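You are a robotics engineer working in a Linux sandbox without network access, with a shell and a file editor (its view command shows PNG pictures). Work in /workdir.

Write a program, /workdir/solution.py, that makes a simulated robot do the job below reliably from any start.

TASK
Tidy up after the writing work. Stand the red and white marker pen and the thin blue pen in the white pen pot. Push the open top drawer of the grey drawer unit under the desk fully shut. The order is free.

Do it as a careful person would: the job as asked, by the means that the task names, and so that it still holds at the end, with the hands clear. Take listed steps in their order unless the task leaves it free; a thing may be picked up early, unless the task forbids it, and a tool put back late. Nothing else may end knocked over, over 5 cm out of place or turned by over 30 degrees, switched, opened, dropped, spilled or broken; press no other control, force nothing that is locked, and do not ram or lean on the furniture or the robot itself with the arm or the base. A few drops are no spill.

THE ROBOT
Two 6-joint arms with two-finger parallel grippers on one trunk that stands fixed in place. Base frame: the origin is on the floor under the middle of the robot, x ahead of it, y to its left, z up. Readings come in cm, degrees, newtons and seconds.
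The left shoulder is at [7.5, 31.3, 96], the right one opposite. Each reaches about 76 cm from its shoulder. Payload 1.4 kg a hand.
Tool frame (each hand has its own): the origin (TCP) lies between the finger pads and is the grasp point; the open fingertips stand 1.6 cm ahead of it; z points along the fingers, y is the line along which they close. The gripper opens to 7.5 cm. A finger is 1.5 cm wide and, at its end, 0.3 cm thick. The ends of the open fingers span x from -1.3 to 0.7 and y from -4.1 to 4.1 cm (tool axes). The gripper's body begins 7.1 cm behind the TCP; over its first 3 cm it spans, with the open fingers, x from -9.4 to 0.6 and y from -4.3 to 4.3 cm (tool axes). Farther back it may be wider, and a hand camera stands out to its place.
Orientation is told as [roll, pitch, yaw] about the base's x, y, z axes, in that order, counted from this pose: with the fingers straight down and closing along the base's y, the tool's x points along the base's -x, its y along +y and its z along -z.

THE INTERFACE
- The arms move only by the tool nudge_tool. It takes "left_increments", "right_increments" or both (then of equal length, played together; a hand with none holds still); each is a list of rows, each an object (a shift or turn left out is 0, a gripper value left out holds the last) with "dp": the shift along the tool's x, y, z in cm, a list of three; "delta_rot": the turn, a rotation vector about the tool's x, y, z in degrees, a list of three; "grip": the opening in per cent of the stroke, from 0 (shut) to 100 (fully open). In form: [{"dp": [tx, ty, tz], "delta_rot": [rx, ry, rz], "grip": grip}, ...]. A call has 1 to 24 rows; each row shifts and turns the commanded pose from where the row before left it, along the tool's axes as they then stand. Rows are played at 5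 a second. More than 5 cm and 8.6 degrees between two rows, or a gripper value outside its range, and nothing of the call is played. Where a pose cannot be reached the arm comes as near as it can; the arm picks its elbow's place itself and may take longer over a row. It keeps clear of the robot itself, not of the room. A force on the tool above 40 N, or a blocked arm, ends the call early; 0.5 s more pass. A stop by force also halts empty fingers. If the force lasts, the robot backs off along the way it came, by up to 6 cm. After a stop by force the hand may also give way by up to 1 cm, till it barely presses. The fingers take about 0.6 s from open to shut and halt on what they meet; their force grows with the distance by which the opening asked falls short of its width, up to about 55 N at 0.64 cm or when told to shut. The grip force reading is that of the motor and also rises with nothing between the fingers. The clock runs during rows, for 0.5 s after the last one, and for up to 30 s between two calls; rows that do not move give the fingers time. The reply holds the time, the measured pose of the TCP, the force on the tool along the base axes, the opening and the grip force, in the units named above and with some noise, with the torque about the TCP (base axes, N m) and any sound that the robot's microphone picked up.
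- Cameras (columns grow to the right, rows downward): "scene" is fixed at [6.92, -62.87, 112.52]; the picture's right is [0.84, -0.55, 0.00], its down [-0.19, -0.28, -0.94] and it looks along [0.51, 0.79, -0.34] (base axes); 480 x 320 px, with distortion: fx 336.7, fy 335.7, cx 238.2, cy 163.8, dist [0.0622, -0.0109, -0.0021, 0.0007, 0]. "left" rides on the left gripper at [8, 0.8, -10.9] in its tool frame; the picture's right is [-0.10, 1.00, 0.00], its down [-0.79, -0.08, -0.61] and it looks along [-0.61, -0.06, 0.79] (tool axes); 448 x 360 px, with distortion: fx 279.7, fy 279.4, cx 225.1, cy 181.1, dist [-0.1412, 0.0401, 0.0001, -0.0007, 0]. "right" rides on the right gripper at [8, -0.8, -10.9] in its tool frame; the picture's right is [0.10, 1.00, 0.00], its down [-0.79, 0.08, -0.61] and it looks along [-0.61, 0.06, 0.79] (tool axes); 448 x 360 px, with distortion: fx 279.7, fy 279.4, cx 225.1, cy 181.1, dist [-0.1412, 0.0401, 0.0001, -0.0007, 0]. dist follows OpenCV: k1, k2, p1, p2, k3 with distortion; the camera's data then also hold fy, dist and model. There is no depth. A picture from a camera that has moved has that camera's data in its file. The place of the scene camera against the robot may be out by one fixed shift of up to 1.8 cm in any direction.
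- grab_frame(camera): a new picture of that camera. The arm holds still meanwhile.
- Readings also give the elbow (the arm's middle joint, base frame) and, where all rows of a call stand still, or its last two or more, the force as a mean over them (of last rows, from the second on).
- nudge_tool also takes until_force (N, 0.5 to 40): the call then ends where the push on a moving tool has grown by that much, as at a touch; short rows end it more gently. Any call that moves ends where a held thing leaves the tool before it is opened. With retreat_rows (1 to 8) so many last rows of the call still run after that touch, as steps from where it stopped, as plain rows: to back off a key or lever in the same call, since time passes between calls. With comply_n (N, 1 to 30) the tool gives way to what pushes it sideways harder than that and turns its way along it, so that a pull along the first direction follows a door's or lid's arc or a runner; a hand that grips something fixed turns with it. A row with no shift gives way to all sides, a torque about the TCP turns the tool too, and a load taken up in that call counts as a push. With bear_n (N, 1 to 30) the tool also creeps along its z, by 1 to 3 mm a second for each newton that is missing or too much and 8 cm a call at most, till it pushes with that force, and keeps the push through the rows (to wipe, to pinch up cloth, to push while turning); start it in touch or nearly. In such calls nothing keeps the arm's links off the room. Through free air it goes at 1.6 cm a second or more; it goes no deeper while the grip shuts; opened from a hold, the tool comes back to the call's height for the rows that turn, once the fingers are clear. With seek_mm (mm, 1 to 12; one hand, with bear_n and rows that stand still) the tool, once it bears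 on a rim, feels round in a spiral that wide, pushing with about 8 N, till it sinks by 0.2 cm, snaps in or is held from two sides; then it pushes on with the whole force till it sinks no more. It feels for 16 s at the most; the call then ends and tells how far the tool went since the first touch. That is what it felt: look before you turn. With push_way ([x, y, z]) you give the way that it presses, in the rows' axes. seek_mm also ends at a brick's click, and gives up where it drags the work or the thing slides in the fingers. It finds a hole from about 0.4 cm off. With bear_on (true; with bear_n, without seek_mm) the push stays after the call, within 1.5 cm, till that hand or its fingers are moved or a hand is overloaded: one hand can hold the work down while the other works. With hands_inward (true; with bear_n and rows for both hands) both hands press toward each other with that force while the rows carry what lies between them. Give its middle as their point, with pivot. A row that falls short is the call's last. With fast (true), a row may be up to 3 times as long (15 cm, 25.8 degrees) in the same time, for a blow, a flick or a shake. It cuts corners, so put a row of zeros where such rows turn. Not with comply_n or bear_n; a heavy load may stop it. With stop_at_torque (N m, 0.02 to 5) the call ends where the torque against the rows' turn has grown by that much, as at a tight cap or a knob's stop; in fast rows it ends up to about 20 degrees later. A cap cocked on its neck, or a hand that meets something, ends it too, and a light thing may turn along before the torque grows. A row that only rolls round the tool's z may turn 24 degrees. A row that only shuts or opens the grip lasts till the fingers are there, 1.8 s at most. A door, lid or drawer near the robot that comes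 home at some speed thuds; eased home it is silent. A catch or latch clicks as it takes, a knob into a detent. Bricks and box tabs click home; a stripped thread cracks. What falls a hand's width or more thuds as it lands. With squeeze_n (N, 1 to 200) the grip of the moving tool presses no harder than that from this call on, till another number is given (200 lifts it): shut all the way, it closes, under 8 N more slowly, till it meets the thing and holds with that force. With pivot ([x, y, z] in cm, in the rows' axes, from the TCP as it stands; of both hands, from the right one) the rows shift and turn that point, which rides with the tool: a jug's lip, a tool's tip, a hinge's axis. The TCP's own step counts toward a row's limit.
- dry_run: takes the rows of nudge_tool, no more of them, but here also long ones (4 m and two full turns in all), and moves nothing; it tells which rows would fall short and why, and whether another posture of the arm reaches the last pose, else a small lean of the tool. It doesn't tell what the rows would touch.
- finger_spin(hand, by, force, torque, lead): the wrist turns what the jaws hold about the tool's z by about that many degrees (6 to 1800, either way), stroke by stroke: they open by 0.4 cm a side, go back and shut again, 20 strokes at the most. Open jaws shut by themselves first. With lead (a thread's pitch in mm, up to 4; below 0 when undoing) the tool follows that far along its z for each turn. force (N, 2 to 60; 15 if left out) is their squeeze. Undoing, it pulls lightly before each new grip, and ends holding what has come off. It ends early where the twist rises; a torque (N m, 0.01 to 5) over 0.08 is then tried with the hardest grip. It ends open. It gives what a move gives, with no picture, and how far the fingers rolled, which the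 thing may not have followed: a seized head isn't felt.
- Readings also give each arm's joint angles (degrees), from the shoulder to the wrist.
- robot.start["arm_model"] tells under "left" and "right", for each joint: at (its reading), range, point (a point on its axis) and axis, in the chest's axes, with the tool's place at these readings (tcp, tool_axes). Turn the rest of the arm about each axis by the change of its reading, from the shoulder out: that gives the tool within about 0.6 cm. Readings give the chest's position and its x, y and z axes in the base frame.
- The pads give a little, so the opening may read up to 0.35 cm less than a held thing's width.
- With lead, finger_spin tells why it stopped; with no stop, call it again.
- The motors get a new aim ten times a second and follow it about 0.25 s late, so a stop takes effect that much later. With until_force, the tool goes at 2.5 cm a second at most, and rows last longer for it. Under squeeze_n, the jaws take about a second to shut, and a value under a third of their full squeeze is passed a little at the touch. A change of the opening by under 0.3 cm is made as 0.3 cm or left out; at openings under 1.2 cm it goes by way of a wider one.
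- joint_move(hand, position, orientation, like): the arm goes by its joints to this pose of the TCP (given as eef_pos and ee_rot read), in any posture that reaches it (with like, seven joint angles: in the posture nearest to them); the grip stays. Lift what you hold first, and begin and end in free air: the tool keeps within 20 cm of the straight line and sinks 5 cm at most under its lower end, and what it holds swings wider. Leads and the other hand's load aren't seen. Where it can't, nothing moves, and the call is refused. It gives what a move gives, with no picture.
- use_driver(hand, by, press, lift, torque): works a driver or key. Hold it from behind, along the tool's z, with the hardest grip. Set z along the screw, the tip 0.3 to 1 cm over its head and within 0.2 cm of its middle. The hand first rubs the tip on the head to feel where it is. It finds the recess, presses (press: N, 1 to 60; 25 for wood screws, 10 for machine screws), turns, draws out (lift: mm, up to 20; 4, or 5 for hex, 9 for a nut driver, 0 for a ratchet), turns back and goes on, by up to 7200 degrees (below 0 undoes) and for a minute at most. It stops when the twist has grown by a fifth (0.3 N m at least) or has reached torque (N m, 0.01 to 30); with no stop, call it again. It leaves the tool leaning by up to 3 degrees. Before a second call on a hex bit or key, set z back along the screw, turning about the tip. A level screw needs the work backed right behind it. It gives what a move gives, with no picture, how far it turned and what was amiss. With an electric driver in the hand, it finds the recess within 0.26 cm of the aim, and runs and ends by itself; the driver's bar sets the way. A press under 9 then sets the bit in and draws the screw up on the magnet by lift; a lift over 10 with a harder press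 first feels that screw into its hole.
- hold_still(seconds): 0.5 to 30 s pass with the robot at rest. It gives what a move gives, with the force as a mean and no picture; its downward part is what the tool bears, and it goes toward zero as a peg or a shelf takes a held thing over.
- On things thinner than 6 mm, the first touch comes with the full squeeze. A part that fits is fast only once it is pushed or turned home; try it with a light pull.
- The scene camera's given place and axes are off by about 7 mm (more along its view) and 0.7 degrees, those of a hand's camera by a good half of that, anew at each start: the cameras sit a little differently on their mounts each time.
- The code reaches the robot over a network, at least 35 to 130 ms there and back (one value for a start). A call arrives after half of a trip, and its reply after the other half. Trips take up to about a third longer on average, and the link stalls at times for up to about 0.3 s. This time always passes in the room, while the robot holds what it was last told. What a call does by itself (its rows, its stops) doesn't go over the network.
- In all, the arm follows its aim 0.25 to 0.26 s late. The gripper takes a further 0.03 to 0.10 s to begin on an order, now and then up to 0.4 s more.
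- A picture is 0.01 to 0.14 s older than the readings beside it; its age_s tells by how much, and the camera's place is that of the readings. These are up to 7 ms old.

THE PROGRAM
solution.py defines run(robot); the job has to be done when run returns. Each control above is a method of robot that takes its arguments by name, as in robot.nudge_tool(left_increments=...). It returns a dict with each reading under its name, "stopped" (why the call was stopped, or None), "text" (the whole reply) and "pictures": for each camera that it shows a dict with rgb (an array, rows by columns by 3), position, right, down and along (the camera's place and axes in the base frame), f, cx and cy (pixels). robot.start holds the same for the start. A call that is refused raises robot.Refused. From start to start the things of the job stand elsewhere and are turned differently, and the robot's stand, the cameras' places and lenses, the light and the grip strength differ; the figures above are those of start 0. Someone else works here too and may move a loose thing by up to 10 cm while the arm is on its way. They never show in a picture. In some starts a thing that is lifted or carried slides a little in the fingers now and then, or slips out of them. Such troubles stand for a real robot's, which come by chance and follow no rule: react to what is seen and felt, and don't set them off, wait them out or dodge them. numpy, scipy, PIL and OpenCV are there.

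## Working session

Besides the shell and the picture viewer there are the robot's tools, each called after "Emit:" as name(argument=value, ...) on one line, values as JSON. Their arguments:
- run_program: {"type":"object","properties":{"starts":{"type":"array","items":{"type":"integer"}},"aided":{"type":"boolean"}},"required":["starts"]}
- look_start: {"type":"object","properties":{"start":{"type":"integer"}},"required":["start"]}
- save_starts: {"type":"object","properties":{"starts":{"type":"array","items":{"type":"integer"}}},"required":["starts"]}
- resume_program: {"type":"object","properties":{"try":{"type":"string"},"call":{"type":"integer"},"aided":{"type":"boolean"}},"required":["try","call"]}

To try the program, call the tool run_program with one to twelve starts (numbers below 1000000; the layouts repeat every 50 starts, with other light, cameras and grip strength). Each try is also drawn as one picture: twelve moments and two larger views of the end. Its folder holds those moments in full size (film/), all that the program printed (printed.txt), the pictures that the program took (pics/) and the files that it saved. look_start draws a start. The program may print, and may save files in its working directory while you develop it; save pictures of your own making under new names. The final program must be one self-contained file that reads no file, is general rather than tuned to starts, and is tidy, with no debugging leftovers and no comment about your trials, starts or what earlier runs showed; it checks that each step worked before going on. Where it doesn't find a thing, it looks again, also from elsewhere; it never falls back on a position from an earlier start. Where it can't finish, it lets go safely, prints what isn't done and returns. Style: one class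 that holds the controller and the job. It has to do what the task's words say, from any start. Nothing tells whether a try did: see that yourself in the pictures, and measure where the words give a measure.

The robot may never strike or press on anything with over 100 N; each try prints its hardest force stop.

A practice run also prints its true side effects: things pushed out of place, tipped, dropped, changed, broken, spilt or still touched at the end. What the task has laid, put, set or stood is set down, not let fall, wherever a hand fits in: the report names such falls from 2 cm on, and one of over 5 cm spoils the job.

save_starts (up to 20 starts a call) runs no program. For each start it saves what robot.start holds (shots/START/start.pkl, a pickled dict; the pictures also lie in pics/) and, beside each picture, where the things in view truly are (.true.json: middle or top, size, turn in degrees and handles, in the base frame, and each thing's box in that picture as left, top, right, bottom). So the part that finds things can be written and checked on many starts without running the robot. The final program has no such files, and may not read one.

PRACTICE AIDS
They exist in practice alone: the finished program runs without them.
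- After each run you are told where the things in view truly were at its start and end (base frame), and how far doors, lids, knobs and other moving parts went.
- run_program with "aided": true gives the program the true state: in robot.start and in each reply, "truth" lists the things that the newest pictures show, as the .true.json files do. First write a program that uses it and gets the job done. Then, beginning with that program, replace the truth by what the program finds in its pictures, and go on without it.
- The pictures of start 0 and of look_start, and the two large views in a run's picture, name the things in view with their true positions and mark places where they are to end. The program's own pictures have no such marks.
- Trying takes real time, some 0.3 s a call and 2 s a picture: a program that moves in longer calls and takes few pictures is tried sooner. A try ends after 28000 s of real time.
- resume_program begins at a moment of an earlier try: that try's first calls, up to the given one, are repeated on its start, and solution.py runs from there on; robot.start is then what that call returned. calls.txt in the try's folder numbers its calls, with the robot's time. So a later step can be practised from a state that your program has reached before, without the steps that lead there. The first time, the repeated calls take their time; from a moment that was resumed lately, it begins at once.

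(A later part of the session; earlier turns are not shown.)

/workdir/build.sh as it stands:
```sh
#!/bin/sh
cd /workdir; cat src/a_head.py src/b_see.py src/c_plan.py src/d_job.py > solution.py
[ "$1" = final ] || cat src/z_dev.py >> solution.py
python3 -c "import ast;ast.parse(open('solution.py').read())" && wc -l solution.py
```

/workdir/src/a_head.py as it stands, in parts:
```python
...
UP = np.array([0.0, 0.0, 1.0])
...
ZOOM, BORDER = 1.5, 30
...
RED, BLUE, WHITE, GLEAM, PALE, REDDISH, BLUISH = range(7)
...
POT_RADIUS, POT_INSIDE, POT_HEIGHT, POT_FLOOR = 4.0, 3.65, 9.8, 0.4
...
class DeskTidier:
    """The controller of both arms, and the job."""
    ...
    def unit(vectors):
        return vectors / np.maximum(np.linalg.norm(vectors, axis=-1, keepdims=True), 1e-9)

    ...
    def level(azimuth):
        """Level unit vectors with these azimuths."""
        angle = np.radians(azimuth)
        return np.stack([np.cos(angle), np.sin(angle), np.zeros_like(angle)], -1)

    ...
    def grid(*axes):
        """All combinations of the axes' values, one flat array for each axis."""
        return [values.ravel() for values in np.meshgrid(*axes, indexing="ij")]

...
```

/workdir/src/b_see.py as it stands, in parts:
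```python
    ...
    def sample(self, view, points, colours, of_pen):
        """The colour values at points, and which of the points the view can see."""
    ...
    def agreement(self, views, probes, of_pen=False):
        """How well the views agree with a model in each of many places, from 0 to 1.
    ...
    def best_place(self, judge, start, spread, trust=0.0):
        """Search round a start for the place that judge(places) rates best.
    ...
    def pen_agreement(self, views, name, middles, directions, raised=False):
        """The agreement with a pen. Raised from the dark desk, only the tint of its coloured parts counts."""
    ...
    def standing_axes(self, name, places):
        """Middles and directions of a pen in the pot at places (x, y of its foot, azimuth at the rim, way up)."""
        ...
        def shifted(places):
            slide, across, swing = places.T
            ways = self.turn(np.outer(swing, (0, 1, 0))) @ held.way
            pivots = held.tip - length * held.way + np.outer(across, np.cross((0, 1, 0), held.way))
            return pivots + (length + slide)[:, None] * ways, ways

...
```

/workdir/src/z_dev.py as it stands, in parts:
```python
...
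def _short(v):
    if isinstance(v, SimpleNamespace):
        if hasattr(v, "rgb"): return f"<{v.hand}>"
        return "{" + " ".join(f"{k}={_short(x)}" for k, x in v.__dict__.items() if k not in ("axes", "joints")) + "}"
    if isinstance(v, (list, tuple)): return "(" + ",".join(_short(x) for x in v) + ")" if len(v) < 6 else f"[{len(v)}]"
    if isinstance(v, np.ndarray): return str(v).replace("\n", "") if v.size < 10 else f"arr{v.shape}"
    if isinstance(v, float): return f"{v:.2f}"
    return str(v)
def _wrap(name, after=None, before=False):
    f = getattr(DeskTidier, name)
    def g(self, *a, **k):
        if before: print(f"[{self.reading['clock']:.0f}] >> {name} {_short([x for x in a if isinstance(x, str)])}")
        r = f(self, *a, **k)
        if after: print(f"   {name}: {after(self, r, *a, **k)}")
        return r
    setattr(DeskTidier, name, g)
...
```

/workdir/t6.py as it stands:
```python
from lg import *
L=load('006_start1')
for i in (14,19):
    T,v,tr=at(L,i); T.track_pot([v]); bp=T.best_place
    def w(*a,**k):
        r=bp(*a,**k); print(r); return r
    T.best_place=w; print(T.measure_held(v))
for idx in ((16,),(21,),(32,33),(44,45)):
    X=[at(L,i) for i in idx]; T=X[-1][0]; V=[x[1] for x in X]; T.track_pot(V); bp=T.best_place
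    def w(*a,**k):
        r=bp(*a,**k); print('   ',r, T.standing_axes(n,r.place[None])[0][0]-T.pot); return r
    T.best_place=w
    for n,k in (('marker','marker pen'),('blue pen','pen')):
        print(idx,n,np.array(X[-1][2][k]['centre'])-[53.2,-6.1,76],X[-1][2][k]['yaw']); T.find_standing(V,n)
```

View /workdir/v/z.png

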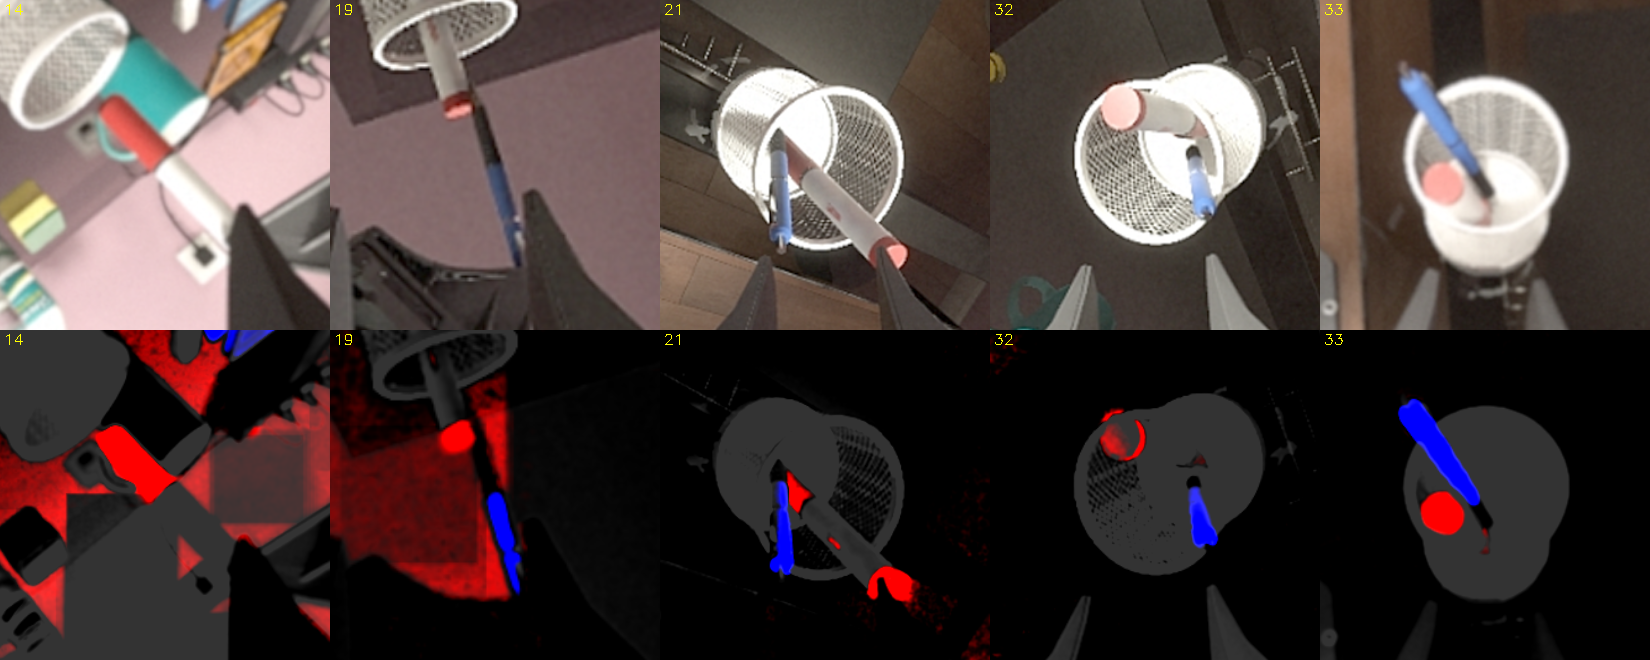

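```bash
cd /workdir && cat > ed.py <<'EOF'
class Src:
    def __init__(s): s.t={n:open(f'/workdir/src/{n}.py').read() for n in ('a_head','b_see','c_plan','d_job','z_dev')}
    def rep(s,old,new):
        hits=[n for n in s.t if old in s.t[n]]; assert len(hits)==1 and s.t[hits[0]].count(old)==1,(old,hits); s.t[hits[0]]=s.t[hits[0]].replace(old,new)
    def cut(s,start,end,new):
        hits=[n for n in s.t if start in s.t[n]]; assert len(hits)==1 and s.t[hits[0]].count(start)==1,(start,hits); t=s.t[hits[0]]; i=t.index(start); j=t.index(end,i+1) if end else len(t); s.t[hits[0]]=t[:i]+new+t[j:]
    def save(s):
        for n,t in s.t.items(): open(f'/workdir/src/{n}.py','w').write(t)
EOF
python3 - <<'EOF'
import sys; sys.path.insert(0,'/workdir')
from ed import Src
S=Src()
S.cut("RED, BLUE, WHITE, GLEAM, PALE, REDDISH","POT_RADIUS, POT_INSIDE",'''RED, BLUE, WHITE, GLEAM, PALE, REDNESS, BLUENESS = range(7)
PENS = {
    "marker": SimpleNamespace(
        half=6.75, radius=0.92, grip_in=2.2, bank=25, colour=RED, patch=4.5,
        bands=((-6.7, -6.0, RED, True), (-5.5, -1.8, GLEAM, True), (-1.6, 1.8, GLEAM, True),
               (2.3, 4.4, RED, True), (4.6, 6.6, RED, True)),
        tint=REDNESS, tinted=(-6.75, -6.5, -6.2, 2.5, 3.4, 4.3, 5.2, 6.2, 6.75), plain=(-8.2, -5.2, -3, 0, 1.4, 8.2)),
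    "blue pen": SimpleNamespace(
        half=7.1, radius=0.5, grip_in=2.9, bank=15, colour=BLUE, patch=-2.35,
        bands=((-6.2, -3.8, BLUE, True), (-3.6, -1.6, BLUE, True), (-1.0, 1.5, BLUE, True),
               (2.0, 3.6, BLUE, False), (2.2, 6.4, PALE, True)),
        tint=BLUENESS, tinted=(-6.1, -5.2, -4.3, -3.3, -2.3, -0.7, 0.4, 1.3), plain=(-8, -7.1, 2.2, 3, 4)),
}
''')
S.rep("# The things. A pen's bands are (from, to, colour, whether it has that colour) along its axis.","# The things. A pen's bands are (from, to, colour, whether it has that colour) along its axis;\n# tinted and plain are places on that axis with and without its tint.")
S.cut("        def tinted(values","        redness, blueness","")
S.rep("tinted(redness - np.maximum(green - blue, 0) / (red + 40), 0.1), tinted(blueness, 0.01)], -1)","np.maximum(redness, 0), np.maximum(blueness, 0)], -1)")
S.cut("    def pen_agreement(self","    def find_lying",'''    def pen_points(self, view, name, middles, directions):
        """A function that gives points round a pen as a view sees it, the blur there, and how the pen faces it.

        The function takes distances along the pen, to its side and toward the camera.
        """
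        sight = view.position - middles
        distance, toward = np.linalg.norm(sight, axis=1, keepdims=True), (sight * directions).sum(1, keepdims=True)
        facing = self.unit(sight - toward * directions)
        aside = np.cross(directions, facing)

        def points(along, sideways, forward):
            along, sideways, forward = (values[..., None] for values in np.broadcast_arrays(along, sideways, forward))
            return middles[:, None] + along * directions[:, None] + sideways * aside[:, None] + forward * facing[:, None]

        return points, 0.15 + 2.0 * ZOOM * distance / view.focal, toward / distance

    def lying_agreement(self, views, name):
        """A judge of places (x, y, height of the desk, azimuth) of a lying pen."""
        pen = PENS[name]

        def probes(view, places):
            points, blur, toward = self.pen_points(view, name, places[:, :3] + pen.radius * UP, self.level(places[:, 3]))
            groups = []
            for start, end, colour, wanted in pen.bands:
                along, sideways = self.grid(np.linspace(start, end, 5), np.array([-0.6, 0, 0.6]))
                groups.append((points(along, sideways * pen.radius, np.sqrt(1 - sideways ** 2) * pen.radius),
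                               colour, wanted))
            for start, end, colour, wanted in pen.bands[1:]:
                if wanted and colour != PALE:
                    groups += [(points(np.linspace(start, end, 4), side * (pen.radius + blur), 0.0), colour, False)
                               for side in (-1, 1)]
            for side, (start, end, colour, _) in ((-1, pen.bands[0]), (1, pen.bands[-1])):
                if colour != PALE:
                    beyond = (end if side > 0 else start) + side * (blur + np.array([0.1, 0.4, 0.8]))
                    groups.append((points(beyond, 0.0, -np.sign(side * toward) * pen.radius), colour, False))
            return groups

        return lambda places: self.agreement(views, lambda view: probes(view, places), hidden_by_pot=True)

    def ridge_agreement(self, views, name, middles, directions):
        """The agreement with a pen that is off the desk, where shade and glare leave only a ridge of its tint.

        Returns the agreement, the strength of the ridge, and the share of its tinted places that are in sight.
        """
        pen, sums = PENS[name], 0.0
        along = np.array(pen.tinted + pen.plain, float)
        tinted = np.arange(len(along)) < len(pen.tinted)
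        for view in views:
            points, blur, toward = self.pen_points(view, name, middles, directions)
            end_on = (np.abs(along) >= pen.half) * np.clip(3 * np.sign(along) * toward, -1, 1)
            forward = pen.radius * np.where(tinted, 0.85 * (1 - np.maximum(end_on, 0)), 0.85 - 1.7 * np.maximum(end_on, 0))
            values, seen = self.sample(view, np.stack(
                [points(along, side * pen.radius / 2, forward) for side in (-1, 1)]
                + [points(along, side * (pen.radius + blur), forward) for side in (-1, 1)]), pen.tint)
            ridge = np.maximum(values[:2].mean(0) - values[2:].max(0), 0)
            ridge, seen = ridge / (ridge + 0.08), seen.all(0)
            sums = sums + np.stack([ridge * seen @ tinted, seen @ (1.0 * tinted), ridge * seen @ ~tinted, seen @ (1.0 * ~tinted)])
        strength = sums[0] / (sums[1] + 1)
        return strength - 0.5 * sums[2] / (sums[3] + 1), strength, sums[1] / len(pen.tinted) / len(views)

''')
S.rep("def sample(self, view, points, colours, of_pen):","def sample(self, view, points, colours, hidden_by_pot=False):")
S.rep("if of_pen and self.pot is not None:","if hidden_by_pot and self.pot is not None:")
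S.rep("def agreement(self, views, probes, of_pen=False):","def agreement(self, views, probes, hidden_by_pot=False):")
S.rep("np.repeat(colours, sizes), of_pen)","np.repeat(colours, sizes), hidden_by_pot)")
S.rep("def pen_points(self, view, name, middles, directions):","def pen_points(self, view, middles, directions):")
S.rep("self.pen_points(view, name, places","self.pen_points(view, places"); S.rep("self.pen_points(view, name, middles","self.pen_points(view, middles")
S.cut("    def standing_axes","    def measure_held",'''    def standing_axes(self, name, places):
        """Middles and directions of a pen in the pot at places (x, y at the floor, x, y at the rim, way up)."""
        pen = PENS[name]
        feet, necks = (np.column_stack([spots / np.maximum(np.hypot(*spots.T) / (POT_INSIDE - pen.radius), 1)[:, None],
                                        np.full(len(places), height)])
                       for spots, height in ((places[:, :2], POT_FLOOR + 0.2), (places[:, 2:4], POT_HEIGHT)))
        upward = self.unit(necks - feet)
        return self.pot + feet + pen.half * upward, upward * places[:, 4:]

    def find_standing(self, views, name):
        """Search the pot for a pen. Returns the best place, or None."""
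        def judge(places):
            return self.ridge_agreement(views, name, *self.standing_axes(name, places))

        places = np.column_stack([self.random.uniform(-3.3, 3.3, (8000, 4)), self.random.choice((-1, 1), 8000)])
        best = max((self.best_place(judge, start, (0.6, 0.6, 0.4, 0.4, 0)) for start in places[np.argsort(-judge(places)[0])[:4]]),
                   key=lambda candidate: candidate.fit)
        return best if best.fit > 0.25 else None

''')
S.rep("return self.pen_agreement([view], held.name, tcp + (tips - half * ways) @ axes.T, held.end * -ways @ axes.T,\n                                      raised=True)",
      "return self.ridge_agreement([view], held.name, tcp + (tips - half * ways) @ axes.T, held.end * -ways @ axes.T)")
S.cut("        found = self.best_place(judge, (0, 0, 0), (1.0, 0.6, 7)","    def track_pot",'''        near = self.best_place(judge, (0, 0, 0), (1.0, 0.5, 7), trust=0.008)
        places = np.column_stack(self.grid(np.arange(-6, 3, 0.7), np.arange(-1, 1.1, 0.5), np.arange(-90, 91, 3.0)))
        far = self.best_place(judge, places[judge(places)[0].argmax()], (0.5, 0.3, 2))
        found = far if far.fit > near.fit + 0.15 else near
        if found.fit > 0.35:
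            held.tip, held.way = (values[0] for values in shifted(found.place[None]))
        return found.fit > 0.35

''')
S.rep('''        cost = (cost + (entries[:, 2] / 12) ** 2).reshape(len(leans), -1)
''','''        if set(PENS) - set(self.standing) - {name}:
            cost += 1.5 * (entries[:, 2] < 10) + 1.2 * (1 - self.level(entries[:, 3])[:, 0])
        cost = (cost + (entries[:, 2] / 14) ** 2).reshape(len(leans), -1)
''')
S.rep('''        """For each lean of a pen, the entry that keeps it farthest from the wall and the other pen, and its cost."""''','''        """For each lean of a pen, the entry that keeps it farthest from the wall and the other pen, and its cost.

        The first pen should lean away from the robot, so that it comes to rest out of the second one's way.
        """''')
S.rep('''_wrap("measure_held", _mh)''','''_wrap("measure_held", _mh)
_bp = DeskTidier.best_place
def _bp2(self, judge, start, spread, trust=0.0):
    r = _bp(self, judge, start, spread, trust)
    if "measure_held" in judge.__qualname__: print("      ", _short(r))
    return r
DeskTidier.best_place = _bp2''')
S.save()
EOF
python3 t6.py; ./build.sh
```

```text
namespace(place=array([-0.41,  0.  ,  0.13]), fit=0.7316258294241769, worst=0.7316258294241769, seen=0.6666666666666666)
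namespace(place=array([-0.4 , -0.09,  0.8 ]), fit=0.7339365822928292, worst=0.7339365822928292, seen=0.6666666666666666)
True
namespace(place=array([ 0.15, -0.06, -0.33]), fit=0.36908572912216187, worst=0.36908572912216187, seen=0.125)
namespace(place=array([ 0.22, -0.87,  7.59]), fit=0.3693445026874542, worst=0.3693445026874542, seen=0.125)
True
(16,) marker [-0.3 -0.4  7.1] -74.0
    namespace(place=array([ 0.75, -0.04,  0.08, -0.22, -1.  ]), fit=0.5674317317349571, worst=0.6297691345214844, seen=1.0) [ 0.26 -0.17  7.33]
    namespace(place=array([ 0.75, -0.04,  0.08, -0.23, -1.  ]), fit=0.5667090943881443, worst=0.628728723526001, seen=1.0) [ 0.26 -0.18  7.33]
    namespace(place=array([ 4.05, -0.17,  1.89, -0.19,  1.  ]), fit=0.47065547874995634, worst=0.5307821750640869, seen=1.0) [ 2.12 -0.17  7.32]
    namespace(place=array([ 3.3 , -0.03,  0.68, -0.17, -1.  ]), fit=0.40819681286811826, worst=0.47801575660705564, seen=1.0) [ 1.26 -0.13  7.19]
(16,) blue pen [  1.9 -11.4   0.5] 25.0
    namespace(place=array([ 1.65, -2.03, -2.48, -2.45,  1.  ]), fit=0.015348618539671103, worst=0.018268277247746784, seen=1.0) [-1.11 -2.16  7.14]
    namespace(place=array([ 2.56,  2.86, -1.85,  2.62,  1.  ]), fit=0.005116255074325535, worst=0.00541892730527454, seen=1.0) [-0.68  2.51  7.13]
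    namespace(place=array([ 1.5 , -1.47, -3.51, -1.78, -1.  ]), fit=0.010108427920689184, worst=0.01170335958401362, seen=1.0) [-1.51 -1.44  7.03]
    namespace(place=array([ 1.93, -1.93, -2.93, -2.59, -1.  ]), fit=0.008687710648195611, worst=0.010758585400051542, seen=1.0) [-1.07 -2.04  7.03]
(21,) marker [-1.2 -1.7  7.2] 55.0
    namespace(place=array([-0.99, -1.96, -0.83, -2.11, -1.  ]), fit=0.5620074246433518, worst=0.567340646471296, seen=0.6666666666666666) [-0.87 -2.07  7.35]
    namespace(place=array([-0.8 , -2.22, -3.74, -2.66, -1.  ]), fit=0.536005118063518, worst=0.5722747530255999, seen=0.6666666666666666) [-1.83 -1.76  7.25]
    namespace(place=array([-0.84, -2.27, -2.56, -1.67, -1.  ]), fit=0.5389265971524375, worst=0.5842387335641044, seen=0.6666666666666666) [-1.89 -1.71  7.25]
    namespace(place=array([-0.79, -2.22, -2.66, -1.82, -1.  ]), fit=0.5411571661631266, worst=0.5781164169311523, seen=0.6666666666666666) [-1.85 -1.73  7.25]
(21,) blue pen [-1.3  1.6  7.1] -27.0
    namespace(place=array([ 1.33,  0.55, -2.57,  1.93, -1.  ]), fit=0.5109953284263611, worst=0.5109953284263611, seen=0.875) [-1.38  1.5   7.09]
    namespace(place=array([ 1.35,  0.53, -2.77,  1.92, -1.  ]), fit=0.5168419480323792, worst=0.5168419480323792, seen=0.875) [-1.42  1.42  7.08]
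    namespace(place=array([ 1.4 ,  0.62, -3.19,  1.99, -1.  ]), fit=0.5277607440948486, worst=0.5277607440948486, seen=0.875) [-1.46  1.35  7.06]
    namespace(place=array([-1.83, -2.23, -3.43,  1.89, -1.  ]), fit=0.5474496968607936, worst=0.549819204542372, seen=1.0) [-2.49  0.44  7.14]
(32, 33) marker [-1.2 -1.7  7.2] 55.0
    namespace(place=array([-1.  ,  0.66, -1.95, -1.46,  1.  ]), fit=0.32363962837559007, worst=0.37494278581518875, seen=1.0) [-1.67 -0.85  7.14]
    namespace(place=array([-0.64,  0.05, -2.73, -1.89,  1.  ]), fit=0.3281751602043507, worst=0.411812656804135, seen=1.0) [-1.78 -1.09  7.15]
    namespace(place=array([-0.85,  0.41, -2.51, -1.87,  1.  ]), fit=0.28677012539102964, worst=0.3922168079175447, seen=1.0) [-1.8  -1.04  7.12]
    namespace(place=array([-3.63, -2.24, -2.37, -2.3 ,  1.  ]), fit=0.2721839311610286, worst=0.27268747240304947, seen=0.8333333333333334) [-2.06 -1.78  7.34]
(32, 33) blue pen [-1.3  1.6  7.1] -27.0
    namespace(place=array([ 1.09,  0.12, -2.74,  2.74, -1.  ]), fit=0.6388542376817229, worst=0.640715010025922, seen=1.0) [-1.27  1.61  7.13]
    namespace(place=array([ 1.09,  0.14, -2.98,  2.99, -1.  ]), fit=0.6384492346389408, worst=0.6403100069831399, seen=1.0) [-1.26  1.63  7.13]
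    namespace(place=array([ 1.07,  0.13, -2.76,  2.79, -1.  ]), fit=0.638446065074301, worst=0.6403068374185001, seen=1.0) [-1.27  1.63  7.14]
    namespace(place=array([ 1.07,  0.1 , -2.61,  2.66, -1.  ]), fit=0.6382527777297611, worst=0.6401135500739602, seen=1.0) [-1.26  1.63  7.13]
(44, 45) marker [-1.2 -1.7  7.2] 55.0
    namespace(place=array([-0.25, -0.42, -1.7 , -2.61, -1.  ]), fit=0.35059717997365636, worst=0.40224025123997736, seen=1.0) [-1.13 -1.75  7.16]
    namespace(place=array([-0.22, -0.47, -2.41, -3.75, -1.  ]), fit=0.35850309300036565, worst=0.4075076454564145, seen=1.0) [-1.12 -1.77  7.16]
    namespace(place=array([-0.26, -0.42, -1.69, -2.58, -1.  ]), fit=0.35243177051968905, worst=0.40469817111366674, seen=1.0) [-1.14 -1.75  7.16]
    namespace(place=array([-0.23, -0.46, -2.44, -3.73, -1.  ]), fit=0.3507652066738499, worst=0.4015857796919973, seen=1.0) [-1.13 -1.76  7.16]
(44, 45) blue pen [-1.3  1.6  7.1] -27.0
    namespace(place=array([-0.3 , -1.25, -2.4 ,  1.26, -1.  ]), fit=0.5307846069335938, worst=0.5307846069335938, seen=1.0) [-1.83  0.57  7.29]
    namespace(place=array([-0.42, -1.32, -2.41,  1.24, -1.  ]), fit=0.4947727867626251, worst=0.5163947834688074, seen=1.0) [-1.87  0.55  7.3 ]
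    namespace(place=array([-0.25, -1.27, -2.38,  1.26, -1.  ]), fit=0.5111104754362514, worst=0.5144495262819178, seen=1.0) [-1.79  0.57  7.28]
    namespace(place=array([ 0.46,  0.99, -2.28,  1.63, -1.  ]), fit=0.45174104669554666, worst=0.45382213592529297, seen=1.0) [-1.56  1.46  7.39]
1387 solution.py
```

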